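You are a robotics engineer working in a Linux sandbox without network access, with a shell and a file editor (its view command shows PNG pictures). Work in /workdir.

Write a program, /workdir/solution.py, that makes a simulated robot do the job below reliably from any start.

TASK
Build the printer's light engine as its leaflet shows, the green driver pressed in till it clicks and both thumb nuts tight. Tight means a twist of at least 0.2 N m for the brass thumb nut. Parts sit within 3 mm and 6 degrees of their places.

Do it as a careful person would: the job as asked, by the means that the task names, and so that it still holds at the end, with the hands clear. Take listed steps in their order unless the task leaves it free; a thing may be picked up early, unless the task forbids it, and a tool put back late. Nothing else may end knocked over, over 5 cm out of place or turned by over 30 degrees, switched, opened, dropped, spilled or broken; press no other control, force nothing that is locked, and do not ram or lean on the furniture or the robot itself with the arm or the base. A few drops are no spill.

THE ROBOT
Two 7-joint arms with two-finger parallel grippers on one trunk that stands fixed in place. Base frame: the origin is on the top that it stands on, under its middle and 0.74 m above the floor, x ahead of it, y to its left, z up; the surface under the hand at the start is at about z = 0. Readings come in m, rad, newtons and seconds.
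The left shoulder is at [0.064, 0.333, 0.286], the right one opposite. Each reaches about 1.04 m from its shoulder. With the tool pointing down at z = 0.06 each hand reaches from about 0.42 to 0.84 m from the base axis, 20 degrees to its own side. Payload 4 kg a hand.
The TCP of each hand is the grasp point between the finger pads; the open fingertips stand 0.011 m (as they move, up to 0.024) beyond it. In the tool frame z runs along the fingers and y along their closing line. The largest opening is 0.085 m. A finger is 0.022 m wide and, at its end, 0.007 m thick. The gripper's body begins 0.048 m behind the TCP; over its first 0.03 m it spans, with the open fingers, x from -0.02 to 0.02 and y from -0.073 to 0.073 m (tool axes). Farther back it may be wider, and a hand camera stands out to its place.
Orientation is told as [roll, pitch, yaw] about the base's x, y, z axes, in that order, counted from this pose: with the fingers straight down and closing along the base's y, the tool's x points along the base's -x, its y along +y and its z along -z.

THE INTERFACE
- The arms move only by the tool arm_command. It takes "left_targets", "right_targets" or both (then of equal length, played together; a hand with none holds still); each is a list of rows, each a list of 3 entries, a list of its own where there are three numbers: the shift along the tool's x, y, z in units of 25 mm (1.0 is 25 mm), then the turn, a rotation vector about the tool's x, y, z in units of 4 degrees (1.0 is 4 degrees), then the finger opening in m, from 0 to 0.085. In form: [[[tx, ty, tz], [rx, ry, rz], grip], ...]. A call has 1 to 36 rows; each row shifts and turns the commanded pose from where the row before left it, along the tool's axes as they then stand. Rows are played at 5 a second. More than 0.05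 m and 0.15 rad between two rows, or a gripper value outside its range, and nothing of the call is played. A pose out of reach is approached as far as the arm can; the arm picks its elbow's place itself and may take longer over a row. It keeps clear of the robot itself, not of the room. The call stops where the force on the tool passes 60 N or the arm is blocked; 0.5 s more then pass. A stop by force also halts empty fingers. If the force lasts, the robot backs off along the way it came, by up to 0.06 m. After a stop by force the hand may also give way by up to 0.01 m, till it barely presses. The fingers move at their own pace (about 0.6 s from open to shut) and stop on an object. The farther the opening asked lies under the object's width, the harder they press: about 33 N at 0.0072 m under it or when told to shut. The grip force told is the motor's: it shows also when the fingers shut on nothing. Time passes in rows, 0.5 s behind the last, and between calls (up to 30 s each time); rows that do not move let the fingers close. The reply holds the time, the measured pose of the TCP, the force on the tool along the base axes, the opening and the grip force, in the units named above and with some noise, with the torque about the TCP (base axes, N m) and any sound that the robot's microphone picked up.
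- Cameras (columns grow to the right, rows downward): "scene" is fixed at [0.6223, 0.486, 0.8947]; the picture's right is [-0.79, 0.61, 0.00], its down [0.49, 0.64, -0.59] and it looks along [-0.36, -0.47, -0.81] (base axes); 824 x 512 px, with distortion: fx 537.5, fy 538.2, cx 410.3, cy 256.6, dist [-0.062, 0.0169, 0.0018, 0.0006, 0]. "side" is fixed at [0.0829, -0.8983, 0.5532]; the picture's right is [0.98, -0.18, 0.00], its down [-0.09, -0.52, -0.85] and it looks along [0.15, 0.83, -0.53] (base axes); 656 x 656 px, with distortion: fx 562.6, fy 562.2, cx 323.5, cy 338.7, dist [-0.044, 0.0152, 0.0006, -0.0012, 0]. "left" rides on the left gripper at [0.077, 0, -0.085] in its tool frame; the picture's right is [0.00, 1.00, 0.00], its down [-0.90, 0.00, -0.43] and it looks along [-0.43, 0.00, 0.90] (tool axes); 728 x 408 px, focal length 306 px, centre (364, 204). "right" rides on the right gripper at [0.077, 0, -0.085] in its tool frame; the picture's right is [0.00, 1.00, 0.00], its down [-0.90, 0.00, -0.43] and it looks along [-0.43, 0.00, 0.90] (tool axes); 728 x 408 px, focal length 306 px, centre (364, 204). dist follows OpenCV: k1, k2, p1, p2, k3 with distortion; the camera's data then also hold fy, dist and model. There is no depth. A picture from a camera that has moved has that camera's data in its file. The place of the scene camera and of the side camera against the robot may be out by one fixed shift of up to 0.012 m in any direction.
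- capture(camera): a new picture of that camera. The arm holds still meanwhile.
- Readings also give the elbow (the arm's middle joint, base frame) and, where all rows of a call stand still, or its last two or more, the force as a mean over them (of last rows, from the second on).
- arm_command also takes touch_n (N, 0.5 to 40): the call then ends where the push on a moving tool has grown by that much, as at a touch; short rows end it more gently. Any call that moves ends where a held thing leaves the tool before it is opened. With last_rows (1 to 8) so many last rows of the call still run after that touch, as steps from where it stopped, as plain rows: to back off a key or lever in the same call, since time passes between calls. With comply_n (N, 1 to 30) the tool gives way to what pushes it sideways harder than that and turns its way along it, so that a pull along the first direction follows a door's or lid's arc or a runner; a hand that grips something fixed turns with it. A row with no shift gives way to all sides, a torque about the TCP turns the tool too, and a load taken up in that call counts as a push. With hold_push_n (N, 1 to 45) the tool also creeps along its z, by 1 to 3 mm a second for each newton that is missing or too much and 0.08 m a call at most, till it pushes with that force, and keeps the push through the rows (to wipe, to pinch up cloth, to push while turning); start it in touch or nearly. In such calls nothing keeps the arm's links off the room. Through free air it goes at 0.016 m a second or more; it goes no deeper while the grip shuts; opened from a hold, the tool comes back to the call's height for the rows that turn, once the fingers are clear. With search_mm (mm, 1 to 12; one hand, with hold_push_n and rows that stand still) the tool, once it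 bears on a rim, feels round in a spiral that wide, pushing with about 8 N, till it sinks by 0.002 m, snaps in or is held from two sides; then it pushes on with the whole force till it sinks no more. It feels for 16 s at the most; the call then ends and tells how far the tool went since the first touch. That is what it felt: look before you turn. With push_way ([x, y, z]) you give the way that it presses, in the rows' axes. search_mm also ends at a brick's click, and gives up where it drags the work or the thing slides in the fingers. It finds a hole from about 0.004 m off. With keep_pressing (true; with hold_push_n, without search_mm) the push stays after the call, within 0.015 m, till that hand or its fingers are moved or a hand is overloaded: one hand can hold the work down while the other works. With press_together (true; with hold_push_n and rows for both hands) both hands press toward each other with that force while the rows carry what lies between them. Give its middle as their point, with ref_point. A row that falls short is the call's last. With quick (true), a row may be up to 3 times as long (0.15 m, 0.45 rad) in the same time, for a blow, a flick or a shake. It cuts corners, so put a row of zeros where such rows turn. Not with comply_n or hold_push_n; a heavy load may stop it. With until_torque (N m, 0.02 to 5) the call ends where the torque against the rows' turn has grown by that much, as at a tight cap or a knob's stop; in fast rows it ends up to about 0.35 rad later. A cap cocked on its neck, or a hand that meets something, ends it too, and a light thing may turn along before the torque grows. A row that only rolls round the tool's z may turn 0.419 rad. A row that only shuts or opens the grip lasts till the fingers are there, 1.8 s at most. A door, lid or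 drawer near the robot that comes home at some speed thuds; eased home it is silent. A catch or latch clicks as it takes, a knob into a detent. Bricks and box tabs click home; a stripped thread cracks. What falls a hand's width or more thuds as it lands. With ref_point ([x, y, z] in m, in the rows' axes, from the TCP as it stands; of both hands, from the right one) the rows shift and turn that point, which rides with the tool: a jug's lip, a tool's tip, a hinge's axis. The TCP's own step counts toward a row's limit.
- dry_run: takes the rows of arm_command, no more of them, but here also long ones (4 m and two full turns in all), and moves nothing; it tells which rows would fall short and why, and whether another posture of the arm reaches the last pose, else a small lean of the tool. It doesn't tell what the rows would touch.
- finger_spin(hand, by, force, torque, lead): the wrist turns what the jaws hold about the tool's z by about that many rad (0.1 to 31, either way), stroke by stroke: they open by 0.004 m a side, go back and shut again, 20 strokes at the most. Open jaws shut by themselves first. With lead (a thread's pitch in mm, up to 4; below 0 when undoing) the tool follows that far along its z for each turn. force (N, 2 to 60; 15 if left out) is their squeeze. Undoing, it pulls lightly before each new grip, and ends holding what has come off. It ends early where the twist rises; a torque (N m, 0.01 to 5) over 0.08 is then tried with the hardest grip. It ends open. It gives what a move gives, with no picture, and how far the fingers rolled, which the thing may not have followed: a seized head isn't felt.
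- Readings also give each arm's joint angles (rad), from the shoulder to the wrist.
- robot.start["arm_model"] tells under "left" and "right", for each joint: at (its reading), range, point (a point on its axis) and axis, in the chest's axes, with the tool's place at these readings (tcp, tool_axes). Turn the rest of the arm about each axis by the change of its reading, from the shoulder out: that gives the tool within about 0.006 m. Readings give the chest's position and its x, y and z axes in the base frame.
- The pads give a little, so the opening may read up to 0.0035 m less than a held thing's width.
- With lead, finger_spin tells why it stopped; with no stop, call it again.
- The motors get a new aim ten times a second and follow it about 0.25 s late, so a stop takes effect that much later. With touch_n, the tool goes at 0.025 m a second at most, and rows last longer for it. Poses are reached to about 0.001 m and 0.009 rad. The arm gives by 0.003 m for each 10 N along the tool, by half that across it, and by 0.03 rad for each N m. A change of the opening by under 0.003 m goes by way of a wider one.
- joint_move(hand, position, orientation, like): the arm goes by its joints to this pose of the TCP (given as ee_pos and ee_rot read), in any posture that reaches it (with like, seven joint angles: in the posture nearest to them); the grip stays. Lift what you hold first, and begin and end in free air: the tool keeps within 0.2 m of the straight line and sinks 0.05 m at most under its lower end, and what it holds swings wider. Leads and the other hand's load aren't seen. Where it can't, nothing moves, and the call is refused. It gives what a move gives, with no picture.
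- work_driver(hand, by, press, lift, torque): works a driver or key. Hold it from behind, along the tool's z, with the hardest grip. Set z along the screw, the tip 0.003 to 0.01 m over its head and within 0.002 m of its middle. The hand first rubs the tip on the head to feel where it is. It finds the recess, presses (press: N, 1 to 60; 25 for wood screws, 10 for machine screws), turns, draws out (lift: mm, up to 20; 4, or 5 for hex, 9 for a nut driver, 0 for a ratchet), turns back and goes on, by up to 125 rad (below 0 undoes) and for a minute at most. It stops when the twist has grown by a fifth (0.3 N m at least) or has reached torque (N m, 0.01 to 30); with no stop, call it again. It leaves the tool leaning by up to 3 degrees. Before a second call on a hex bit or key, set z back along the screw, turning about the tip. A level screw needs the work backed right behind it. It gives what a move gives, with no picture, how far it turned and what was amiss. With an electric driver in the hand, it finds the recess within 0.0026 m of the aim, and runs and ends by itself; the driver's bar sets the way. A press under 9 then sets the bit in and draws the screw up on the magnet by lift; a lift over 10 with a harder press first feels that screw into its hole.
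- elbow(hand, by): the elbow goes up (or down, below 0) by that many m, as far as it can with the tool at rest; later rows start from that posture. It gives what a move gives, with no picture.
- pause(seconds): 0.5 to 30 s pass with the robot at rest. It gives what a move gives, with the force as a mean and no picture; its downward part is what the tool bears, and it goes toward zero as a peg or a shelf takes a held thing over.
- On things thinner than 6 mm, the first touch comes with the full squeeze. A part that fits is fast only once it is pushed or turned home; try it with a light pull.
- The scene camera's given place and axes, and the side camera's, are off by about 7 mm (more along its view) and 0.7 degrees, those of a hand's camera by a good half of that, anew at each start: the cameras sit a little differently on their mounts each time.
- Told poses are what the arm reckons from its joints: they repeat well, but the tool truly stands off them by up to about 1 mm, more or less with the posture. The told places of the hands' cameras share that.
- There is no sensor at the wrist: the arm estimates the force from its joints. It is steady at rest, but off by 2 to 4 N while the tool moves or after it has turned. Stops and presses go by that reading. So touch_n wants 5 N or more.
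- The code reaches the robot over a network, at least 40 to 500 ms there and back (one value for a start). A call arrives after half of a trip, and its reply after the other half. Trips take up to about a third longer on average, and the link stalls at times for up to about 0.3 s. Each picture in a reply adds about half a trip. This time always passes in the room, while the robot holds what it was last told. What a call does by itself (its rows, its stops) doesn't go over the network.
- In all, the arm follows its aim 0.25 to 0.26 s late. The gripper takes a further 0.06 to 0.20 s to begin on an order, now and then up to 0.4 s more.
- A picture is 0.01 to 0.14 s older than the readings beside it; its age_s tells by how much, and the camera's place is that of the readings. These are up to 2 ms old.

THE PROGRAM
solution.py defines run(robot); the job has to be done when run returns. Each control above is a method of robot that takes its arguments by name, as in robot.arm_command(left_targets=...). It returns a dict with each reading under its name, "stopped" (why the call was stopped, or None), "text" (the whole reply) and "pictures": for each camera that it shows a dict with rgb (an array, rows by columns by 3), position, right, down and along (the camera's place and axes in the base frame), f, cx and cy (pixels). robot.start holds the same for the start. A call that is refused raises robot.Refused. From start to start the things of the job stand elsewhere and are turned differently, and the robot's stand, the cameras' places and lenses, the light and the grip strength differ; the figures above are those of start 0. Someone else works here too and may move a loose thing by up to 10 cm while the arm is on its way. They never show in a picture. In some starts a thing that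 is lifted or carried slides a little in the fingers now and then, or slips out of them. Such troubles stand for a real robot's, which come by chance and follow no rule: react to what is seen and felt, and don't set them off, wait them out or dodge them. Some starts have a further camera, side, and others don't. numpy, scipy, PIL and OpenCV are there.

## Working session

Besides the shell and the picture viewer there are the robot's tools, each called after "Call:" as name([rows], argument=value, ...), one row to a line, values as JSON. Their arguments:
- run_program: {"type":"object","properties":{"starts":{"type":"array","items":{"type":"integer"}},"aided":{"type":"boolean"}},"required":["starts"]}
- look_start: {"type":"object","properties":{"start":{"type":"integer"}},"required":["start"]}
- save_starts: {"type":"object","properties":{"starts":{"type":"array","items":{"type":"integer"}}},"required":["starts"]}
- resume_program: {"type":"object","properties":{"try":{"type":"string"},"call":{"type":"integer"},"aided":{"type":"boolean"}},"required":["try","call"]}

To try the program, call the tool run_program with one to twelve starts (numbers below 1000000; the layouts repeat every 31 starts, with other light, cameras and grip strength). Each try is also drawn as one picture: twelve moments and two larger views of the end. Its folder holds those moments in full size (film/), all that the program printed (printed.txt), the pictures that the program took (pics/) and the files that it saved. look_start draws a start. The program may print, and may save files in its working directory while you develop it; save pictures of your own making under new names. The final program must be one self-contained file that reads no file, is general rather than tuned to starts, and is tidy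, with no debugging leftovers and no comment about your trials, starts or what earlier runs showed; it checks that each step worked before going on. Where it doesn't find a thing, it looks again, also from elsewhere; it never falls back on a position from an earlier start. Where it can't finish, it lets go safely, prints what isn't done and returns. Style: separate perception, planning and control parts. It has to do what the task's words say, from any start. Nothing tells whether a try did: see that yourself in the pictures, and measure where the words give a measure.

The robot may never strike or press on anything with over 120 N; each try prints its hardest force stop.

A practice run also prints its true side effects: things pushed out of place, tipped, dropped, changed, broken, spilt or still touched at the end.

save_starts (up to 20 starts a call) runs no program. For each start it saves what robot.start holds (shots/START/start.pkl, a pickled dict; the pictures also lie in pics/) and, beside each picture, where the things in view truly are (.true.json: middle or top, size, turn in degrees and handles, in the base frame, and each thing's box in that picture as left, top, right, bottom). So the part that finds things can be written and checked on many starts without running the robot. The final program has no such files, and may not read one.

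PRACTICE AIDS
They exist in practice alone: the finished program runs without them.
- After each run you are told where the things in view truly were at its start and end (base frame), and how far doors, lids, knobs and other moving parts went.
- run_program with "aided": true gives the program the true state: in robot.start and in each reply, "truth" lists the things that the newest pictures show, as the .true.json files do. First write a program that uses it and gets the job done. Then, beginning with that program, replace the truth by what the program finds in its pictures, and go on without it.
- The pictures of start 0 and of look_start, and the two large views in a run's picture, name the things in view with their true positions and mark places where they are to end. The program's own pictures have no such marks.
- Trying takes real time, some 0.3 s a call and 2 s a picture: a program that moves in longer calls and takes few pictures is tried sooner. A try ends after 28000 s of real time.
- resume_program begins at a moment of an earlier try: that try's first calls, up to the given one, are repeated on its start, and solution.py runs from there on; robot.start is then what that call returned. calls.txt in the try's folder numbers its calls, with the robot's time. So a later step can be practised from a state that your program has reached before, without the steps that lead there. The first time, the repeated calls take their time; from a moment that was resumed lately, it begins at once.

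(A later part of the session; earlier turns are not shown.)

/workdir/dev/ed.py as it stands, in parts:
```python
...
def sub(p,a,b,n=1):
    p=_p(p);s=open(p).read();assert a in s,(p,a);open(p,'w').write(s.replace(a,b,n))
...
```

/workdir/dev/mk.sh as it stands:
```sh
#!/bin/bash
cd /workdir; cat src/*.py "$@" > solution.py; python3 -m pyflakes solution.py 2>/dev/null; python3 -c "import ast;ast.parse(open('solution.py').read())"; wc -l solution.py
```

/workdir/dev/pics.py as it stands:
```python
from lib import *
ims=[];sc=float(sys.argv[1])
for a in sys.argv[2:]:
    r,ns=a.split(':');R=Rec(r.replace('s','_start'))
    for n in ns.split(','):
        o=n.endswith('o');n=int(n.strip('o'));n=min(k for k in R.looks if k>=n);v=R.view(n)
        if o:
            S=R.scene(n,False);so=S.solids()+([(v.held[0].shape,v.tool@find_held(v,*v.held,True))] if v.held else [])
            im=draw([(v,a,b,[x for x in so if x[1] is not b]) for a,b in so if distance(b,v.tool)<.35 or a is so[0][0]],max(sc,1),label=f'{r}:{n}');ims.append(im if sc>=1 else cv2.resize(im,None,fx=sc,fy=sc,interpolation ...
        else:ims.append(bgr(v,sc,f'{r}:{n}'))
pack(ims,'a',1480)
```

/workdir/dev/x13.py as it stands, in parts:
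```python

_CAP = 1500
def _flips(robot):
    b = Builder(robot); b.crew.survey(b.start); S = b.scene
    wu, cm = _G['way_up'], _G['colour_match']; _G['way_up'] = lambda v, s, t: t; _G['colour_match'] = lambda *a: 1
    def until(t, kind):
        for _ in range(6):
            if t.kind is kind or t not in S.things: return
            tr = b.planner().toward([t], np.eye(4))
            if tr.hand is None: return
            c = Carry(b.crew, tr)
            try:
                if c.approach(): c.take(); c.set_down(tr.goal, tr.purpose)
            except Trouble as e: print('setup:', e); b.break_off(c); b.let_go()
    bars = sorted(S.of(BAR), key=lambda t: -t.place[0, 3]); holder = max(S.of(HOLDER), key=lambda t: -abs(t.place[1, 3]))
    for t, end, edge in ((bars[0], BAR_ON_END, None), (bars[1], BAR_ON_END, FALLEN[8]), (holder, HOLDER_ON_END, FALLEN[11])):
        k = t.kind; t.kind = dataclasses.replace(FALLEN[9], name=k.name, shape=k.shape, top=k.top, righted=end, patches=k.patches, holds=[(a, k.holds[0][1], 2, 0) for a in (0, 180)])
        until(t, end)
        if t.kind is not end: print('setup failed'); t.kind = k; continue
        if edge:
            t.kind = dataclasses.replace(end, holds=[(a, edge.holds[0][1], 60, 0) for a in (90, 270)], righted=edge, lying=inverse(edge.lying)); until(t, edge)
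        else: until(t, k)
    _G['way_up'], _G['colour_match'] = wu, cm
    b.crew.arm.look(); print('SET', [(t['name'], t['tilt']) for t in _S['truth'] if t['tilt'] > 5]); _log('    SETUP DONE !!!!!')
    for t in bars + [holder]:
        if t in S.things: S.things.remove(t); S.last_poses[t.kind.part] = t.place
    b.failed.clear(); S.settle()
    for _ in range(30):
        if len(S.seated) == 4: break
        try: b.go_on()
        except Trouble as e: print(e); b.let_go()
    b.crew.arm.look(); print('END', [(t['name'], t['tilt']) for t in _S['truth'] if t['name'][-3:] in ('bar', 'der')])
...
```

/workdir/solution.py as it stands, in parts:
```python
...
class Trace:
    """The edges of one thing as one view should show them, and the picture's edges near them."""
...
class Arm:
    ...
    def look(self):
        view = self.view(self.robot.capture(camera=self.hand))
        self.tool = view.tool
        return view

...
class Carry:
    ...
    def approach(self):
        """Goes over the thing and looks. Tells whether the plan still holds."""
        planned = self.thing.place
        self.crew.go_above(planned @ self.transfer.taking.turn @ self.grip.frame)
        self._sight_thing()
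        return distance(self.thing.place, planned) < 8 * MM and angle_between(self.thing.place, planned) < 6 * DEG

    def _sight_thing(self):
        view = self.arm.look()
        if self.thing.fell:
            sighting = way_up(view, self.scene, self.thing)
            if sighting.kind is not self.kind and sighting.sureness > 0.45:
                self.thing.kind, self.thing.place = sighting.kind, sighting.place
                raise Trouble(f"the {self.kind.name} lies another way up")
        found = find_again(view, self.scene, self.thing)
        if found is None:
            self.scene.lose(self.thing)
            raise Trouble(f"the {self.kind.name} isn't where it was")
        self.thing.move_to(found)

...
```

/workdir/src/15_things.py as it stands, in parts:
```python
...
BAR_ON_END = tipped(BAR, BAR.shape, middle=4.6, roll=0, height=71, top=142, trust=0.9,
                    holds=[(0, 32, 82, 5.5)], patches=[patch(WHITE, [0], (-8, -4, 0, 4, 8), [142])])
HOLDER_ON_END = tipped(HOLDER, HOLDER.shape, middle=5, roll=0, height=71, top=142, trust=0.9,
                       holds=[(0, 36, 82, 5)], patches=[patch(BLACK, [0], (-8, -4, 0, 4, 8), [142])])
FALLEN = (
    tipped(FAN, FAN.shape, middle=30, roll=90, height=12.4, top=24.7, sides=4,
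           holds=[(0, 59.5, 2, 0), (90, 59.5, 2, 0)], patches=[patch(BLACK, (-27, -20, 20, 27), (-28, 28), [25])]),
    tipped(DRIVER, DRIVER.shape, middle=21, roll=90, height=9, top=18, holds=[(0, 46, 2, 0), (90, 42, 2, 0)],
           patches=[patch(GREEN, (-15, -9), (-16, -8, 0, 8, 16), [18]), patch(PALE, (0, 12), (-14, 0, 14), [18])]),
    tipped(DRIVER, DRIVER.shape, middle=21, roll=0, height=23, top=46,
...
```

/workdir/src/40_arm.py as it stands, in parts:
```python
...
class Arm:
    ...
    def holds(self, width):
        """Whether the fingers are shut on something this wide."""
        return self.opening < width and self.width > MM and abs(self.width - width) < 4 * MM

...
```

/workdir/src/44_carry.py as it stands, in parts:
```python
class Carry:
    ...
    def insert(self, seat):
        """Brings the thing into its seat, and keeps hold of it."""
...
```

```bash
cd /workdir && cp -r src dev/src028 && cat dev/ed.py && python3 - <<'E'
import sys; sys.path.insert(0,'dev')
from ed import *
sub('15_things','holds=[(0, 32, 82, 5.5)]','holds=[(0, 32, 102, 5.5)]')
sub('15_things','holds=[(0, 36, 82, 5)]','holds=[(0, 36, 102, 5)]')
s=open('dev/x13.py').read()
s=s.replace("((bars[0], BAR_ON_END, None), (bars[1], BAR_ON_END, FALLEN[8]), (holder, HOLDER_ON_END, FALLEN[11]))","((bars[0], BAR_ON_END, None), (holder, HOLDER_ON_END, FALLEN[11]))").replace("edge.holds[0][1], 60, 0","edge.holds[0][1], 100, 0").replace("for t in bars + [holder]:","for t in bars[:1] + [holder]:").replace("_CAP = 1500","_CAP = 1200")
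open('dev/x14.py','w').write(s)
E
dev/mk.sh dev/wrap.py dev/x14.py
```

```text
def _p(p):
    p=p if p.startswith('/') else '/workdir/src/'+p
    return p if p.endswith('.py') else p+'.py'
def sub(p,a,b,n=1):
    p=_p(p);s=open(p).read();assert a in s,(p,a);open(p,'w').write(s.replace(a,b,n))
def between(p,a,b,new):
    p=_p(p);s=open(p).read();i=s.index(a);j=s.index(b,i) if b else len(s);open(p,'w').write(s[:i]+new+s[j:])
2362 solution.py
```

Call:
run_program(starts=[126,139,131,128,135,130], aided=true)

```text
start 126: the program ran to its end; ended at 1188 s after 503 calls; force stops 0; side effects: none; picture: runs/029_start126/film.png
truly, at the start (base frame, m): heat sink middle [0.188, 0.118, 0.044], turned -106.0 degrees; lamp bar middle [0.237, 0.362, 0.005], turned 42.0 degrees; lens holder middle [0.376, 0.334, 0.005], turned -114.0 degrees; domed lens middle [0.365, 0.043, 0.015], turned 59.0 degrees; domed lens middle [0.089, -0.103, 0.015], turned 4.0 degrees; domed lens middle [0.275, -0.053, 0.015], turned -39.0 degrees; lamp bar middle [0.404, 0.158, 0.005], turned -60.0 degrees; lens holder middle [0.569, 0.361, 0.005], turned 37.0 degrees; domed lens middle [0.221, -0.197, 0.015], turned -73.0 degrees; domed lens middle [0.271, -0.107, 0.015], turned 60.0 degrees; domed lens middle [0.189, -0.287, 0.015], turned -30.0 degrees; cooling fan middle [0.126, 0.498, 0.03], turned 35.0 degrees; light hood middle [0.403, -0.124, 0.023], turned -93.0 degrees; driver module middle [0.334, 0.545, 0.021], turned 119.0 degrees; brass thumb nut middle [0.368, -0.277, 0.008], turned -131.0 degrees; brass thumb nut middle [0.209, -0.072, 0.008], turned -30.0 degrees
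truly, at the end (base frame, m): 
setup: the lamp bar has moved
setup: the lamp bar isn't where it was
setup: the hand doesn't reach where it has to
setup: the lens holder has moved
SET [('lens holder', 90), ('lamp bar', 161)]
the lamp bar doesn't go into its seat
the arm stopped on its way (stopped (left hand): the held thing left the tool; the commanded pose is now the measured one)
END []
calls 502 sim 1187.3 real 1703 cpu 494

start 139: the program ran to its end; ended at 736 s after 338 calls; force stops 0; side effects: none; picture: runs/029_start139/film.png
truly, at the start (base frame, m): heat sink middle [0.271, 0.207, 0.044], turned -87.0 degrees; lamp bar middle [0.251, 0.416, 0.005], turned -109.0 degrees; lens holder middle [0.41, 0.202, 0.005], turned 88.0 degrees; domed lens middle [0.175, 0.003, 0.015], turned -78.0 degrees; domed lens middle [0.295, 0.036, 0.015], turned -130.0 degrees; domed lens middle [0.23, -0.029, 0.015], turned -160.0 degrees; lamp bar middle [0.093, 0.548, 0.005], turned 72.0 degrees; lens holder middle [0.423, 0.571, 0.005], turned -138.0 degrees; domed lens middle [0.142, -0.165, 0.015], turned 93.0 degrees; domed lens middle [0.366, -0.011, 0.015], turned -48.0 degrees; domed lens middle [0.078, 0.212, 0.015], turned 113.0 degrees; cooling fan middle [0.22, 0.557, 0.03], turned -129.0 degrees; light hood middle [0.273, -0.186, 0.023], turned -98.0 degrees; driver module middle [0.171, 0.409, 0.021], turned -114.0 degrees; brass thumb nut middle [0.123, 0.095, 0.008], turned -143.0 degrees; brass thumb nut middle [0.077, 0.039, 0.008], turned 42.0 degrees
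truly, at the end (base frame, m): heat sink middle [0.271, 0.207, 0.044], turned -87.0 degrees; lamp bar middle [0.299, 0.21, 0.039], turned -86.0 degrees; lens holder middle [0.243, 0.206, 0.048], turned 93.0 degrees; domed lens middle [0.175, 0.003, 0.015], turned -78.0 degrees; domed lens middle [0.295, 0.036, 0.015], turned -130.0 degrees; domed lens middle [0.23, -0.029, 0.015], turned -160.0 degrees; lamp bar middle [0.242, 0.206, 0.039], turned -86.0 degrees; lens holder middle [0.299, 0.209, 0.048], turned 93.0 degrees; domed lens middle [0.142, -0.165, 0.015], turned 93.0 degrees; domed lens middle [0.366, -0.011, 0.015], turned -48.0 degrees; domed lens middle [0.078, 0.212, 0.015], turned 113.0 degrees; cooling fan middle [0.22, 0.557, 0.03], turned -129.0 degrees; light hood middle [0.273, -0.186, 0.023], turned -98.0 degrees; driver module middle [0.171, 0.409, 0.021], turned -114.0 degrees; brass thumb nut middle [0.123, 0.095, 0.008], turned -143.0 degrees; brass thumb nut middle [0.077, 0.039, 0.008], turned 42.0 degrees
setup: the lamp bar has moved
SET [('lens holder', 90)]
END [('lamp bar', 0), ('lens holder', 180), ('lamp bar', 0), ('lens holder', 0)]
calls 337 sim 735.2 real 947 cpu 155

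start 131: the program ran to its end; ended at 818 s after 428 calls; force stops 0; side effects: none; picture: runs/029_start131/film.png
truly, at the start (base frame, m): heat sink middle [0.305, 0.14, 0.044], turned -90.0 degrees; lamp bar middle [0.271, 0.382, 0.005], turned 97.0 degrees; lens holder middle [0.354, 0.356, 0.005], turned -89.0 degrees; domed lens middle [0.132, 0.082, 0.015], turned -96.0 degrees; domed lens middle [0.26, -0.055, 0.015], turned -166.0 degrees; domed lens middle [0.199, -0.117, 0.015], turned 81.0 degrees; lamp bar middle [0.063, 0.198, 0.005], turned -61.0 degrees; lens holder middle [0.54, 0.416, 0.005], turned 165.0 degrees; domed lens middle [0.463, 0.168, 0.015], turned 54.0 degrees; domed lens middle [0.463, -0.078, 0.015], turned -13.0 degrees; domed lens middle [0.153, -0.053, 0.015], turned -20.0 degrees; cooling fan middle [0.196, 0.476, 0.03], turned 133.0 degrees; light hood middle [0.359, -0.102, 0.023], turned -97.0 degrees; driver module middle [0.327, 0.551, 0.021], turned 86.0 degrees; brass thumb nut middle [0.102, -0.117, 0.008], turned 84.0 degrees; brass thumb nut middle [0.073, -0.183, 0.008], turned 81.0 degrees
truly, at the end (base frame, m): heat sink middle [0.305, 0.14, 0.044], turned -90.0 degrees; lamp bar middle [0.277, 0.141, 0.039], turned -90.0 degrees; lens holder middle [0.277, 0.141, 0.048], turned 90.0 degrees; domed lens middle [0.132, 0.082, 0.015], turned -96.0 degrees; domed lens middle [0.26, -0.055, 0.015], turned -166.0 degrees; domed lens middle [0.199, -0.117, 0.015], turned 81.0 degrees; lamp bar middle [0.333, 0.141, 0.039], turned 90.0 degrees; lens holder middle [0.333, 0.14, 0.048], turned 90.0 degrees; domed lens middle [0.463, 0.168, 0.015], turned 54.0 degrees; domed lens middle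 [0.463, -0.078, 0.015], turned -13.0 degrees; domed lens middle [0.153, -0.053, 0.015], turned -20.0 degrees; cooling fan middle [0.196, 0.476, 0.03], turned 133.0 degrees; light hood middle [0.359, -0.102, 0.023], turned -97.0 degrees; driver module middle [0.327, 0.551, 0.021], turned 86.0 degrees; brass thumb nut middle [0.102, -0.117, 0.008], turned 84.0 degrees; brass thumb nut middle [0.073, -0.183, 0.008], turned 81.0 degrees
SET [('lamp bar', 180), ('lens holder', 90)]
END [('lamp bar', 0), ('lens holder', 180), ('lamp bar', 0), ('lens holder', 0)]
calls 425 sim 817.0 real 1050 cpu 132

start 128: the program ran to its end; ended at 1207 s after 512 calls; force stops 0; side effects: none; picture: runs/029_start128/film.png
truly, at the start (base frame, m): heat sink middle [0.21, -0.078, 0.044], turned 6.0 degrees; lamp bar middle [0.384, 0.003, 0.005], turned -84.0 degrees; lens holder middle [0.263, 0.121, 0.005], turned -94.0 degrees; domed lens middle [0.175, 0.147, 0.015], turned 35.0 degrees; domed lens middle [0.181, -0.435, 0.015], turned 19.0 degrees; domed lens middle [0.413, -0.164, 0.015], turned -63.0 degrees; lamp bar middle [0.111, 0.24, 0.005], turned -173.0 degrees; lens holder middle [0.386, 0.197, 0.005], turned -56.0 degrees; domed lens middle [0.237, -0.281, 0.015], turned -94.0 degrees; domed lens middle [0.227, -0.375, 0.015], turned 176.0 degrees; domed lens middle [0.162, -0.225, 0.015], turned -156.0 degrees; cooling fan middle [0.246, 0.288, 0.03], turned 7.0 degrees; light hood middle [0.482, -0.413, 0.023], turned 41.0 degrees; driver module middle [0.445, -0.004, 0.021], turned -124.0 degrees; brass thumb nut middle [0.401, -0.249, 0.008], turned -44.0 degrees; brass thumb nut middle [0.469, -0.163, 0.008], turned -3.0 degrees
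truly, at the end (base frame, m): heat sink middle [0.21, -0.078, 0.044], turned 6.0 degrees; lamp bar middle [0.213, -0.106, 0.039], turned 7.0 degrees; lens holder middle [0.379, -0.017, 0.071], turned 140.0 degrees; domed lens middle [0.175, 0.147, 0.015], turned 35.0 degrees; domed lens middle [0.181, -0.435, 0.015], turned 19.0 degrees; domed lens middle [0.413, -0.164, 0.015], turned -63.0 degrees; lamp bar middle [0.207, -0.051, 0.039], turned -174.0 degrees; lens holder middle [0.207, -0.05, 0.048], turned -174.0 degrees; domed lens middle [0.237, -0.281, 0.015], turned -94.0 degrees; domed lens middle [0.227, -0.375, 0.015], turned 176.0 degrees; domed lens middle [0.162, -0.225, 0.015], turned -156.0 degrees; cooling fan middle [0.246, 0.288, 0.03], turned 7.0 degrees; light hood middle [0.482, -0.413, 0.023], turned 41.0 degrees; driver module middle [0.445, -0.004, 0.021], turned -124.0 degrees; brass thumb nut middle [0.401, -0.249, 0.008], turned -44.0 degrees; brass thumb nut middle [0.469, -0.163, 0.008], turned -3.0 degrees
SET [('lamp bar', 180), ('lens holder', 90)]
the lens holder isn't where it was
olution.py", line 1835, in _views_from
    yield from self._views_at(lookouts(self.use(hand).chain, table), 0.02)
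  File "solution.py", line 1830, in _views_at
    self.arm.follow(route)
    ~~~~~~~~~~~~~~~^^^^^^^
  File "solution.py", line 1689, in follow
    self._call(self.robot.pause, seconds=0.5)
    ~~~~~~~~~~^^^^^^^^^^^^^^^^^^^^^^^^^^^^^^^
  File "solution.py", line 1672, in _call
    return self._note(control(**arguments))
                      ~~~~~~~^^^^^^^^^^^^^
  File "solution.py", line 2279, in g
    if _S['t'] > _CAP or time.time() - _T0 > 2.3 * _CAP: raise RuntimeError('cap')
                                                         ^^^^^^^^^^^^^^^^^^^^^^^^^
RuntimeError: cap

calls 510 sim 1207.3 real 1714 cpu 530

start 135: the program ran to its end; ended at 748 s after 346 calls; force stops 0; side effects: none; picture: runs/029_start135/film.png
truly, at the start (base frame, m): heat sink middle [0.31, -0.226, 0.044], turned 177.0 degrees; lamp bar middle [0.045, -0.181, 0.005], turned 135.0 degrees; lens holder middle [0.406, 0.148, 0.005], turned 11.0 degrees; domed lens middle [0.326, -0.378, 0.015], turned -176.0 degrees; domed lens middle [0.253, -0.403, 0.015], turned 53.0 degrees; domed lens middle [0.153, -0.61, 0.015], turned 173.0 degrees; lamp bar middle [0.326, 0.006, 0.005], turned 19.0 degrees; lens holder middle [0.547, 0.035, 0.005], turned 52.0 degrees; domed lens middle [0.147, -0.366, 0.015], turned 76.0 degrees; domed lens middle [0.148, -0.212, 0.015], turned 66.0 degrees; domed lens middle [0.409, -0.393, 0.015], turned -162.0 degrees; cooling fan middle [0.215, 0.136, 0.03], turned 60.0 degrees; light hood middle [0.406, -0.648, 0.023], turned 8.0 degrees; driver module middle [0.172, -0.055, 0.021], turned 73.0 degrees; brass thumb nut middle [0.05, -0.472, 0.008], turned 129.0 degrees; brass thumb nut middle [0.237, -0.724, 0.008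], turned 50.0 degrees
truly, at the end (base frame, m): heat sink middle [0.31, -0.226, 0.044], turned 177.0 degrees; lamp bar middle [0.311, -0.198, 0.039], turned -2.0 degrees; lens holder middle [0.308, -0.254, 0.048], turned -3.0 degrees; domed lens middle [0.326, -0.378, 0.015], turned -176.0 degrees; domed lens middle [0.253, -0.403, 0.015], turned 53.0 degrees; domed lens middle [0.153, -0.61, 0.015], turned 173.0 degrees; lamp bar middle [0.308, -0.254, 0.039], turned 177.0 degrees; lens holder middle [0.311, -0.198, 0.048], turned -3.0 degrees; domed lens middle [0.147, -0.366, 0.015], turned 76.0 degrees; domed lens middle [0.148, -0.212, 0.015], turned 66.0 degrees; domed lens middle [0.409, -0.393, 0.015], turned -162.0 degrees; cooling fan middle [0.215, 0.136, 0.03], turned 60.0 degrees; light hood middle [0.406, -0.648, 0.023], turned 8.0 degrees; driver module middle [0.172, -0.055, 0.021], turned 73.0 degrees; brass thumb nut middle [0.05, -0.472, 0.008], turned 129.0 degrees; brass thumb nut middle [0.237, -0.724, 0.008], turned 50.0 degrees
setup: the lamp bar has moved
SET [('lens holder', 90)]
the hand stopped on its way (stopped in row 7 (left hand): the held thing left the tool; the commanded pose is now the measured one)
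the lamp bar slipped out of the fingers
the arm stopped on its way (stopped (left hand): the held thing left the tool; the commanded pose is now the measured one)
END [('lamp bar', 0), ('lens holder', 0), ('lamp bar', 0), ('lens holder', 0)]
calls 344 sim 746.6 real 977 cpu 144

start 130: the program ran to its end; ended at 653 s after 318 calls; force stops 0; side effects: none; picture: runs/029_start130/film.png
truly, at the start (base frame, m): heat sink middle [0.302, 0.02, 0.044], turned -83.0 degrees; lamp bar middle [0.274, 0.383, 0.005], turned -81.0 degrees; lens holder middle [0.477, 0.395, 0.005], turned -165.0 degrees; domed lens middle [0.191, -0.269, 0.015], turned -161.0 degrees; domed lens middle [0.147, -0.057, 0.015], turned -78.0 degrees; domed lens middle [0.338, -0.143, 0.015], turned 43.0 degrees; lamp bar middle [0.284, 0.24, 0.005], turned 175.0 degrees; lens holder middle [0.408, 0.23, 0.005], turned -97.0 degrees; domed lens middle [0.359, -0.415, 0.015], turned 132.0 degrees; domed lens middle [0.131, -0.135, 0.015], turned 5.0 degrees; domed lens middle [0.225, -0.165, 0.015], turned -33.0 degrees; cooling fan middle [0.153, 0.314, 0.03], turned -26.0 degrees; light hood middle [0.409, -0.254, 0.023], turned 178.0 degrees; driver module middle [0.569, 0.304, 0.021], turned 170.0 degrees; brass thumb nut middle [0.123, 0.078, 0.008], turned -11.0 degrees; brass thumb nut middle [0.247, -0.31, 0.008], turned 117.0 degrees
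truly, at the end (base frame, m): heat sink middle [0.302, 0.02, 0.044], turned -83.0 degrees; lamp bar middle [0.33, 0.023, 0.039], turned -83.0 degrees; lens holder middle [0.33, 0.023, 0.048], turned 97.0 degrees; domed lens middle [0.191, -0.269, 0.015], turned -161.0 degrees; domed lens middle [0.147, -0.057, 0.015], turned -78.0 degrees; domed lens middle [0.338, -0.143, 0.015], turned 43.0 degrees; lamp bar middle [0.274, 0.016, 0.039], turned -83.0 degrees; lens holder middle [0.275, 0.016, 0.048], turned 97.0 degrees; domed lens middle [0.359, -0.415, 0.015], turned 132.0 degrees; domed lens middle [0.131, -0.135, 0.015], turned 5.0 degrees; domed lens middle [0.225, -0.165, 0.015], turned -33.0 degrees; cooling fan middle [0.153, 0.314, 0.03], turned -26.0 degrees; light hood middle [0.409, -0.254, 0.023], turned 178.0 degrees; driver module middle [0.569, 0.304, 0.021], turned 170.0 degrees; brass thumb nut middle [0.123, 0.078, 0.008], turned -11.0 degrees; brass thumb nut middle [0.247, -0.31, 0.008], turned 117.0 degrees
setup: the lamp bar has moved
SET [('lamp bar', 10), ('lens holder', 109)]
the lamp bar has turned in the fingers
the lens holder isn't where it was
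END [('lamp bar', 0), ('lens holder', 0), ('lamp bar', 0), ('lens holder', 180)]
calls 315 sim 652.2 real 809 cpu 112
```

```bash
cd /workdir && cat > dev/f.sh <<'E'
#!/bin/bash
# f.sh run lines
sed -n $2p /workdir/runs/$1/log.txt | grep -v " pause \|joint_mov" | sed 's/arm_comma//;s/ ([0-9.]*s)$//;s/  */ /g;s/\[ /[/g;s/ \]/]/g;s/the force on the tool changed.*/TOUCH/' | cut -c1-150
E
cat > dev/g.sh <<'E'
#!/bin/bash
grep -n "!!!!!\|=====\|find_leaning\|MOVED" /workdir/runs/$1/log.txt | sed 's/ ([0-9.]*s)$//;s/  */ /g;s/\[ /[/g;s/ \]/]/g;s/toward ===== //;s/__init__ //' | cut -c1-130
E
chmod +x dev/f.sh dev/g.sh; dev/g.sh 029_start126 | head -32; echo; dev/g.sh 029_start128 | sed -n '/SETUP/,$p' | head -14
```

```text
58: lamp bar right cost 1.9 lean 34 w32 op43 feet from [405.1 158. 0. 0. 0. 120.]
89: lamp bar7 right cost 9.8 lean -12 w32 op43 spot from [420.2 59.6 0. 0. 0. 9.7]
97: !!!!! ('the lamp bar has moved',)
100: lamp bar7 right cost 11.3 lean -24 w32 op43 spot from [426.4 58.7 0. 0. 0. 9.8]
126: lamp bar7 right cost 3.8 lean 56 w32 op43 feet from [299.9 20.7 0. 0. 0. -45.1]
132: !!!!! ("the lamp bar isn't where it was",)
134: lens holder left cost 2.2 lean 34 w36 op47 feet from [376.5 333.2 0. 0. 0. 65.9]
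164: lens holder left cost 9.7 lean 0 w10 op21 spot from [380.4 140.1 0. -0. -0. -95.2]
187: !!!!! ("the hand doesn't reach where it has to",)
203: lens holder right cost 5.4 lean -34 w10 op21 feet from [380.5 258.9 0. 0. 0. 89.8]
214: !!!!! ('the lens holder has moved',)
217: lens holder right cost 6.6 lean -34 w10 op21 feet from [389. 259.4 0. 0. 0. 90.3]
248: SETUP DONE !!!!!
293: find_leaning [0.5 0.46] n3 NOTHING
303: find_leaning [0.188 0.118] n3 NOTHING
350: lamp bar right cost 0.6 lean 0 w32 op43 seat from [237.3 361.6 0. 0. 0. 42.1]
427: !!!!! ("the lamp bar doesn't go into its seat",)
444: lamp bar right cost 1.3 lean 12 w32 op43 seat from [340.4 300.2 0. 0. 0. -89.7]
532: find_leaning [0.34 0.3] n3 NOTHING
542: find_leaning [0.187 0.116] n3 lamp bar [283. 66.2 18.7 17.2 4.6 114.5] tilt15 a0.52 TRUE d[-1.1 1.1 -0.] yaw1 tilt162
544: lamp bar right cost 2.9 lean 0 w32 op43 seat from [283. 66.2 18.7 17.2 4.6 114.5]
580: lens holder left cost 0.8 lean 0 w36 op47 seat from [569.1 360.6 0. 0. 0. 37.2]
625: lens holder11 left cost 2.3 lean -34 w10 op21 feet from [499.5 458. 0. 0. 0. 39.7]
641: !!!!! ('the arm stopped on its way (stopped (left hand): the held thing left the tool; the commanded pose is now the measured
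647: lens holder left cost 2.3 lean -12 w36 op47 seat from [507.9 441.8 0. 0. 0. 51.1]

195: SETUP DONE !!!!!
204: lamp bar right cost 12.3 lean -12 w32 op43 seat from [110. 239.1 0. 0. 0. 6.6]
250: lamp bar9 right cost 1.6 lean 34 w32 op43 feet from [337.2 67.5 0. 0. 0. -74.8]
277: lamp bar7 right cost 9.4 lean 0 w32 op43 spot from [380.8 -19.7 0. 0. 0. -50.1]
304: lamp bar7 right cost 3.1 lean -40 w32 op43 feet from [379.9 -19.8 0. 0. 0. 90.]
330: lamp bar right cost 5.0 lean -12 w32 op43 seat from [379.8 -20.4 0. 0. 0. -80.1]
362: lens holder right cost 0.8 lean 0 w36 op47 seat from [385.3 195.7 0. 0. 0. 123.6]
406: lens holder11 right cost 7.8 lean 0 w10 op21 spot from [459.8 219.8 0. 0. 0. -80.]
433: lens holder11 right cost 1.5 lean 34 w10 op21 feet from [380.8 60.6 0. 0. 0. 90.2]
459: lens holder10 right cost 5.7 lean -40 w36 op47 feet from [380. -20.1 0. 0. 0. 50.]
465: !!!!! ("the lens holder isn't where it was",)
523: find_leaning [0.387 0.196] n3 NOTHING
533: find_leaning [0.209 -0.079] n3 NOTHING
646: find_leaning [0.387 0.196] n3 NOTHING
```

```bash
cd /workdir && dev/f.sh 029_start126 89,133; echo; dev/f.sh 029_start128 459,467; echo; dev/f.sh 029_start126 566,580
```

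```text
 toward ===== lamp bar7 right cost 9.8 lean -12 w32 op43 spot from [420.2 59.6 0. 0. 0. 9.7]
82 look right
 find_near lamp bar [0.5 0.6 0. 0. 0. -0.2] a0.41 c1.00 TRUE d[1.4 -1.4 66.5] yaw-1 tilt90
83 216.8 r [421. 61.1 167.1] F [-1.1, -1.9, -0.8] w 0.0431 g 0.1 
84 look right
 find_near lamp bar [5.5 -2.6 -0.1 0. 0. 0.3] a0.45 c1.00 TRUE d[-4.4 0.3 66.6] yaw-1 tilt90
 __init__ !!!!! ('the lamp bar has moved',)
85 219.8 r [421. 61.1 167.3] F [-0.6, -0.9, -1.3] w 0.0493 g 0.0 
86 221.8 r touch [420.7 60.6 200.] F [-0.1, -2.7, -0.5] w 0.0493 g 0.0 
 toward ===== lamp bar7 right cost 11.3 lean -24 w32 op43 spot from [426.4 58.7 0. 0. 0. 9.8]
89 look right
 find_near lamp bar [-0.4 -0.3 -0. 0. 0. 0.1] a0.37 c1.00 TRUE d[-4.1 0.6 66.5] yaw-1 tilt90
90 239.6 r [421.6 58.2 168.2] F [0.9, -2.1, -0.3] w 0.0431 g 0.1 
91 look right
 find_near lamp bar [1.6 0.4 0.2 0. 0. -0.3] a0.55 c1.00 TRUE d[-5.6 0. 66.3] yaw-1 tilt90
92 243.7 r touch [423.9 58. 127.2] F [-1.8, -0.3, 0.0] w 0.0431 g 0.0 
93 245.4 r [423.9 58. 127.6] F [-1.7, -0.7, -0.2] w 0.0319 g 41.9 
94 247.4 r [423.8 58.3 243.4] F [-1.9, -0.4, -1.4] w 0.0319 g 41.9 
95 look right
 find_held [-0.1 -0.8 -1.7 -0.1 -0.3 0.1] a0.85 TRUE d[-6.7 -1.1 65.5] yaw-81 tilt90
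98 look right
 find_held [0.3 -1.1 -3.2 -0.3 -0.5 0.2] a0.79 TRUE d[-3.9 5.2 64.] yaw-84 tilt90
99 254.7 r [298.4 23.3 165.8] F [-1.3, 0.2, -0.4] w 0.0319 g 41.8 
100 look right
 find_held [-8.2 -0.5 5.4 -0.5 3.4 0.3] a0.85 TRUE d[-5. 5.7 68.3] yaw1 tilt89
101 256.3 r [290.3 29.9 136.4] F [-2.3, -0.7, 3.4] w 0.0319 g 42.4 
102 257.9 r touch [290.8 30.5 127.8] F [-0.4, 2.1, 0.2] w 0.0319 g 42.1 
103 259.1 r [290.8 30.9 126.7] F [-1.4, 1.8, -0.8] w 0.0381 g 0.1 
104 261.0 r [290.8 31. 167.7] F [-1.5, 2.1, -2.9] w 0.0381 g 0.1 
105 look right
106 262.9 r [290.5 29.9 243.4] F [-2.2, 3.1, -4.0] w 0.0381 g 0.1 
 toward ===== lamp bar7 right cost 3.8 lean 56 w32 op43 feet from [299.9 20.7 0. 0. 0. -45.1]
109 look right
 find_near lamp bar [0.1 5.5 -0. 0. 0. 0.5] a0.13 c1.00 TRUE d[-27.9 45.5 20.5] yaw-12 tilt162
 find_again NONE
 __init__ !!!!! ("the lamp bar isn't where it was",)
110 275.1 r [317.8 3.6 239.] F [-0.7, -1.7, -6.6] w 0.044 g 0.1 

 toward ===== lens holder10 right cost 5.7 lean -40 w36 op47 feet from [380. -20.1 0. 0. 0. 50.]
346 look right
 find_near lens holder [-9.1 -0.2 0. 0. 0. 0.5] a0.16 c1.00 TRUE d[4.8 10.2 66.] yaw90 tilt90
 find_again NONE
 __init__ !!!!! ("the lens holder isn't where it was",)
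347 702.8 r [349.9 -46.5 242.2] F [0.8, 0.7, -1.2] w 0.022 g 0.0 
348 704.3 r [349.9 -46.6 242.1] F [0.4, -0.2, -0.9] w 0.0853 g 0.0 

423 1060.6 r [160. 122.8 86.1] F [-0.2, -0.4, 0.1] w 0.0319 g 41.8 
424 look right
 find_held [-0.7 -0.1 1.2 0. 2.6 0.3] a0.40 TRUE d[1.5 -0.1 -0.] yaw0 tilt177
 find_near heat sink [0. -0.5 -0.2 0. 0. -0.2] a0.55 c1.00 TRUE d[1.3 0.9 0.2] yaw0 tilt0
425 1066.7 r touch [160.7 124.1 61.6] F [0.7, 2.4, -2.1] w 0.0319 g 41.6 stopped in row 16 (right hand): TOUCH
426 look right
 find_held [-0.8 -0.3 2. 0. 2.6 0.1] a0.39 TRUE d[0.9 0.3 0.4] yaw0 tilt178
 _height_over [-0.4 0.3 0.3 0.2 0.2 0.1]
427 1068.0 r [160.8 124.1 61.7] F [0.3, 2.5, -0.6] w 0.0384 g 0.0 
428 1069.6 r [160.6 122.9 101.7] F [-0.1, 0.9, -0.5] w 0.0384 g 0.1 
429 look right
430 1071.4 r [160.8 123.4 176.7] F [0.0, 0.1, 1.4] w 0.0384 g 0.0 
 find_near heat sink [-0.2 0.2 0.5 0. 0. 0.] a0.57 c1.00 TRUE d[1.1 0.8 -0.5] yaw0 tilt0
 is_seated lamp bar True [-0.3 0.2 -1.8 0.6 0.6 0.3] a0.42 TRUE d[2.1 0.4 0.] yaw0 tilt180
 toward ===== lens holder left cost 0.8 lean 0 w36 op47 seat from [569.1 360.6 0. 0. 0. 37.2]
```

```bash
cd /workdir/dev && python3 pics.py 0.66 029s128:346o,349 029s126:330o && cd .. && dev/f.sh 029_start126 372,392
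```

```text
295 look right
 find_held [-1.3 0. -0. 0. 1.4 0.1] a0.71 TRUE d[0.9 -0.1 -0.2] yaw-0 tilt0
 find_near heat sink [-0. -0.2 -0.4 0. 0. 0.] a0.52 c1.00 TRUE d[1.5 -0.2 0.4] yaw-0 tilt0
296 776.5 r [214. 111.9 82.] F [3.2, 0.6, -1.5] w 0.0319 g 42.5 
297 look right
 find_held [-1.4 -0. 0.3 0. 1.8 0.2] a0.70 TRUE d[1.8 0.4 0.4] yaw0 tilt1
 find_near heat sink [0.1 -0.2 -0.5 0. 0. -0.] a0.51 c1.00 TRUE d[1.7 -0.1 0.5] yaw-0 tilt0
298 778.3 r [214.1 112.2 81.8] F [1.1, 1.0, -0.8] w 0.0319 g 42.2 
299 look right
 find_held [-1.4 0. 0.3 0. 2. 0.1] a0.69 TRUE d[1.6 0.2 0.6] yaw-0 tilt2
 find_near heat sink [-0.1 0. -0.4 0. 0. -0.1] a0.49 c1.00 TRUE d[1.6 -0.2 0.4] yaw-0 tilt0
300 782.1 r touch [214.1 112.1 69.6] F [2.6, -1.2, 1.1] w 0.0319 g 41.6 stopped in row 11 (right hand): TOUCH
301 look right
 find_held [-1.4 0. 0.3 0. 2. 0.2] a0.70 TRUE d[1.4 0.4 0.7] yaw-0 tilt1
 _height_over [-0.1 0.3 10.2 0. 0.4 0.1]
302 783.4 r [214.3 112.2 85.9] F [0.5, -2.9, -0.6] w 0.0319 g 41.9 
303 look right
 find_held [-1.4 0. 0.2 0. 1.8 0.2] a0.69 TRUE d[1.1 0.5 0.1] yaw0 tilt2
 find_near heat sink [-0. 0.2 -0.4 0. 0. -0.] a0.47 c1.00 TRUE d[1.5 -0.2 0.4] yaw-0 tilt0
304 785.3 r [213.5 112.3 82.6] F [1.2, 1.2, -1.7] w 0.0319 g 42.0 
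305 look right
```

View /workdir/v/a.png

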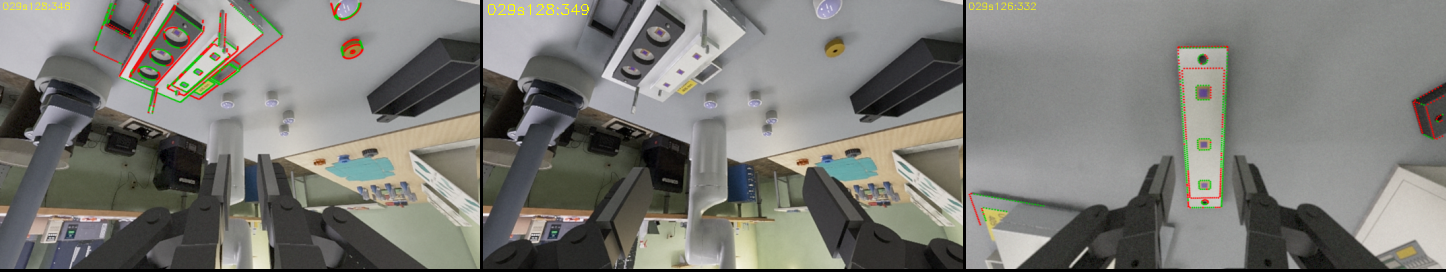

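```bash
cd /workdir/dev && python3 pics.py 1 029s126:299,301o && cd .. && dev/f.sh 029_start126 393,428 | grep "touch\|height\|hold_"
```

```text
310 793.0 r touch [213.9 112.6 69.2] F [1.8, 1.0, 1.4] w 0.0319 g 42.1 stopped in row 12 (right hand): TOUCH
 _height_over [-0.6 0.2 9.7 0.5 -0.1 0.3]
311 810.1 r hold_,searc [216.1 111.9 68.4] F [-1.4, 3.5, 7.6] w 0.0319 g 42.4 ['the right tool went since the first touch: [0.0022, -0.0005, -0.0007]'
 _height_over [-0.2 1.9 9.3 -0.8 0.4 0.3]
319 818.8 r touch [215.2 111.4 69.1] F [-1.0, 0.3, 1.7] w 0.0319 g 42.2 stopped in row 11 (right hand): TOUCH
 _height_over [-1.3 0.4 10. 0.2 0.5 0.1]
320 830.3 r hold_,searc [215.3 110.7 68.8] F [0.2, 1.3, 0.7] w 0.0319 g 42.7 stopped in row 4 (right hand): it sank and bears again, or is held from t
 _height_over [0. 0.6 9.5 0.1 0.6 0.1]
322 836.5 r touch [215.3 111.2 200.1] F [-1.8, -1.9, -0.8] w 0.0319 g 42.1 
```

View /workdir/v/a.png

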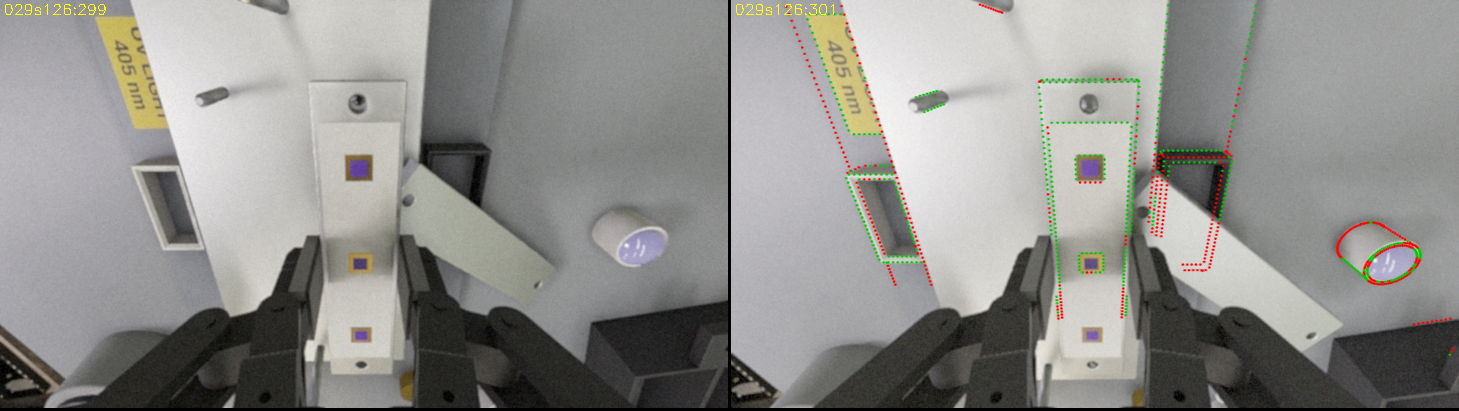

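```bash
cd /workdir && cat src/20_fit.py
```

```text
# =============================================================================
# PERCEPTION
# =============================================================================

MOUNT = twist((0.077, 0, -0.085), (0, -25.47 * DEG, 0)) @ pose(yaw=90 * DEG)


class Camera:
    """A hand camera. Its error is how it truly sits against the nominal mount."""

    def __init__(self, start, hand):
        self.hand = hand
        self.error = np.eye(4)
        self.offset = start["pictures"][hand]["position"] - (told_tool(start, hand) @ MOUNT)[:3, 3]


class View:
    """One picture of a hand camera."""

    def __init__(self, camera, picture, width):
        self.camera = camera
        self.rgb = picture["rgb"]
        self.image = cv2.GaussianBlur(self.rgb.astype(np.float32), (0, 0), 0.6)
        self.size = np.array(self.rgb.shape[1::-1])
        self.focal = picture["f"]
        self.centre = np.array([picture["cx"], picture["cy"]]) - 0.5
        axes = np.transpose([picture["right"], picture["down"], picture["along"]])
        self.told = twist(picture["position"] - camera.offset, turn_of(axes))
        self.tool = self.told @ inverse(MOUNT)
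        self.fingers = finger_shape(width)

    @property
    def pose(self):
        return self.told @ self.camera.error

    def beside_fingers(self):
        mask = np.ones(self.rgb.shape[:2], np.uint8)
        for box in self.fingers.boxes:
            corners = apply(inverse(self.pose) @ self.tool, list(itertools.product(*box.T)))
            cv2.fillConvexPoly(mask, cv2.convexHull(np.int32(self.pixels(corners))), 0)
        return cv2.erode(mask, np.ones((9, 9))) > 0

    def edges(self):
        return edge_field(self.image, 0.8)

    def table(self):
        return bare_table(self.image, self.beside_fingers)

    def table_shade(self):
        shown = self.table if self.table.any() else self.beside_fingers
        return np.median(shade(self.image[shown][::7]), axis=0)

    def pixels(self, points):
        """Where points, given in the camera's axes, lie in the picture."""
        return points[..., :2] / np.maximum(points[..., 2:], MM) * self.focal + self.centre

    def shows(self, mask, points):
        """Which points, given in the base frame, lie on the marked pixels."""
        pixels = np.round(self.pixels(apply(inverse(self.pose), points))).astype(int)
        inside = np.clip(pixels, 0, self.size - 1)
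        return mask[inside[..., 1], inside[..., 0]] & (inside == pixels).all(axis=-1)

    def overlooks(self, points):
        """Which points it shows steeply from above."""
        steep = np.linalg.norm(points - self.pose[:3, 3], axis=-1) < 1.55 * self.pose[2, 3]
        return steep & self.shows(self.beside_fingers, points)

    def in_the_way(self, solids, shape, place):
        """Those of the solids that may hide some of a shape at this place."""
        ray = unit(place[:3, 3] - self.pose[:3, 3])
        offsets = np.reshape([where[:3, 3] for _, where in solids], (-1, 3)) - place[:3, 3]
        asides = np.linalg.norm(np.cross(offsets, ray), axis=1)
        return [solid for solid, aside in zip(solids, asides) if aside < solid[0].radius + shape.radius]

    def sample(self, pixels):
        pixels = pixels.astype(np.float32)
        return cv2.remap(self.image, pixels[..., 0], pixels[..., 1], cv2.INTER_LINEAR,
                         borderMode=cv2.BORDER_REPLICATE)


class Trace:
    """The edges of one thing as one view should show them, and the picture's edges near them."""

    def __init__(self, view, shape, place, hiders, reach):
        seen = inverse(view.pose) @ place
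        eye = inverse(seen)[:3, 3]
        points, tangents = shape.edges(eye)
        free = ~shape.hides(points, eye, -0.15 * MM)
        pixels = view.pixels(apply(seen, points))
        shown = free & (pixels > 4).all(axis=1) & (pixels < view.size - 5).all(axis=1)
        shown &= apply(seen, points)[:, 2] > 0.02
        hiders = view.in_the_way(hiders, shape, place)
        for other, where in hiders + ([] if shape is PADS else [(view.fingers, view.tool)]):
            into = inverse(where) @ place
            shown[shown] = ~other.hides(apply(into, points[shown]), apply(into, eye), 1.2 * MM)
        self.share = shown.sum() / max(free.sum(), 1)
        self.points, self.pixels = points[shown], pixels[shown]
        ahead = view.pixels(apply(seen, self.points + tangents[shown] * shape.spacing * MM))
        along = unit(ahead - self.pixels)
        self.length = np.minimum(np.linalg.norm(ahead - self.pixels, axis=1) / 3, 1)
        self.across = along[:, ::-1] * (-1, 1)
        self.offset, self.strength = self._nearest_edges(view, along, reach)
        placed = apply(seen, self.points)
        slope = np.c_[self.across, -(self.across * placed[:, :2]).sum(axis=1) / placed[:, 2]]
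        slope = slope * view.focal / placed[:, 2:] @ view.pose[:3, :3].T
        self.gradient = (slope[:, :, None] * np.c_[self.points, np.ones(len(slope))][:, None]).reshape(-1, 12)

    def _nearest_edges(self, view, along, reach):
        if not len(along):
            return np.zeros(0), np.zeros(0)
        steps = np.arange(-reach - 1, reach + 1.01, 0.5)
        line = self.pixels[:, None] + steps[:, None] * self.across[:, None]
        profile = sum(view.sample(line + k * along[:, None]) for k in (-1, 0, 1)) / 3
        contrast, steps = np.sqrt(((profile[:, 2:] - profile[:, :-2]) ** 2).mean(axis=2)), steps[2:-2]
        before, here, after = contrast[:, :-2], contrast[:, 1:-1], contrast[:, 2:]
        merit = (here >= before) * (here > after) * here / (here + 8) * np.exp(-(steps / reach) ** 2)
        best = np.arange(len(merit)), merit.argmax(axis=1)
        found = merit[best] > 0
        fine = 0.25 * (before - after)[best] / np.minimum((before - 2 * here + after)[best], -1e-6)
        return np.where(found, steps[best[1]] + fine, 0), found * np.clip((here[best] - 1.5) / 6, 0, 1)

    def support(self):
        """The length of edge that the picture confirms."""
        return (self.length * self.strength * np.exp(-(self.offset / 1.0) ** 2)).sum()


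def align(sights_at, spread, reaches):
    """Finds the parameters at which the things' edges lie on the pictures' edges.

    sights_at(parameters) lists (view, shape, place, hiders). Each parameter is expected to be
    zero, give or take its spread. The reaches tell how many pixels to search in each round.
    """
    spread = np.array(spread, float)
    scaled = np.zeros(len(spread))
    for reach in reaches:
        sights = sights_at(scaled * spread)
        traces = [Trace(*sight, reach) for sight in sights]
        nudged = [sights_at((scaled + 1e-5 * step) * spread) for step in np.eye(len(spread))]
        slopes = np.vstack([
            trace.gradient @ np.array([(other[i][2] - sight[2])[:3].ravel() for other in nudged]).T
            for i, (trace, sight) in enumerate(zip(traces, sights))]) * 1e5
        offsets = np.concatenate([trace.offset for trace in traces])
        trust = np.concatenate([4 * trace.length * trace.strength for trace in traces])
        change = np.zeros(len(spread))
        for _ in range(5):
            weights = trust / (1 + ((offsets - slopes @ change) / (0.25 * reach)) ** 2) ** 2
            change = np.linalg.solve(slopes.T @ (slopes * weights[:, None]) + np.eye(len(spread)),
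                                     slopes.T @ (weights * offsets) - scaled)
        scaled += change
    return scaled * spread


def agreement(sights):
    """Which share of the edges that should show does show."""
    traces = [Trace(*sight, 2) for sight in sights]
    return sum(trace.support() for trace in traces) / (sum(trace.length.sum() for trace in traces) + 2)


def fit(views, shape, place, spread, hiders=(), reaches=(4, 3, 2, 1.5)):
    """The pose near the given one that suits the pictures best, and how well it does.

    The spread tells how far it may be off along and about its own axes.
    """
    def sights_at(change):
        return [(view, shape, place @ twist(change[:3], change[3:]), hiders) for view in views]

    sights = sights_at(align(sights_at, spread, reaches))
    return sights[0][2], agreement(sights)


def best_fit(fits):
    return max(fits, key=lambda found: found[1])
```

```bash
cd /workdir && python3 - <<'E'
import sys; sys.path.insert(0,'dev')
from ed import *
sub('44_carry','''        self._sight_thing()
        return distance''','''        view = self.arm.look()
        if Trace(view, self.kind.shape, planned, [], 1).share > 0.1:
            self._sight_thing(view)
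        return distance''')
sub('44_carry','''    def _sight_thing(self):
        view = self.arm.look()
''','''    def _sight_thing(self, view):
''')
sub('44_carry','''        self._sight_thing()
''','''        self._sight_thing(self.arm.look())
''')
E
dev/mk.sh; awk 'length>120{print FILENAME": "FNR}' solution.py; python3 -m pycodestyle --max-line-length=120 solution.py 2>&1 | head; grep -n -B3 "^# =====" solution.py | head -60 | grep -v "====" | head -40; dev/mk.sh dev/wrap.py
```

```text
2258 solution.py
python3.13: No module named pycodestyle
21-HANDS = ("left", "right")
22-
23-
25-# GEOMETRY
--
119-    return frame @ TOOL_DOWN
120-
121-
123-# SHAPES
--
482-def ways_up(part):
483-    return [kind for kind in STEPS + FALLEN if kind.part is part]
484-
486-# PERCEPTION
--
1190-    aside = np.linalg.norm(np.cross(seen, unit(wanted)))
1191-    return agreed > 0.35 and aside < 3 * MM and angle_between(place, goal) < 6 * DEG
1192-
1194-# PLANNING
--
1633-                    yield pose(x, y, 0, yaw)
1634-
1635-
1637-# CONTROL
2330 solution.py
```

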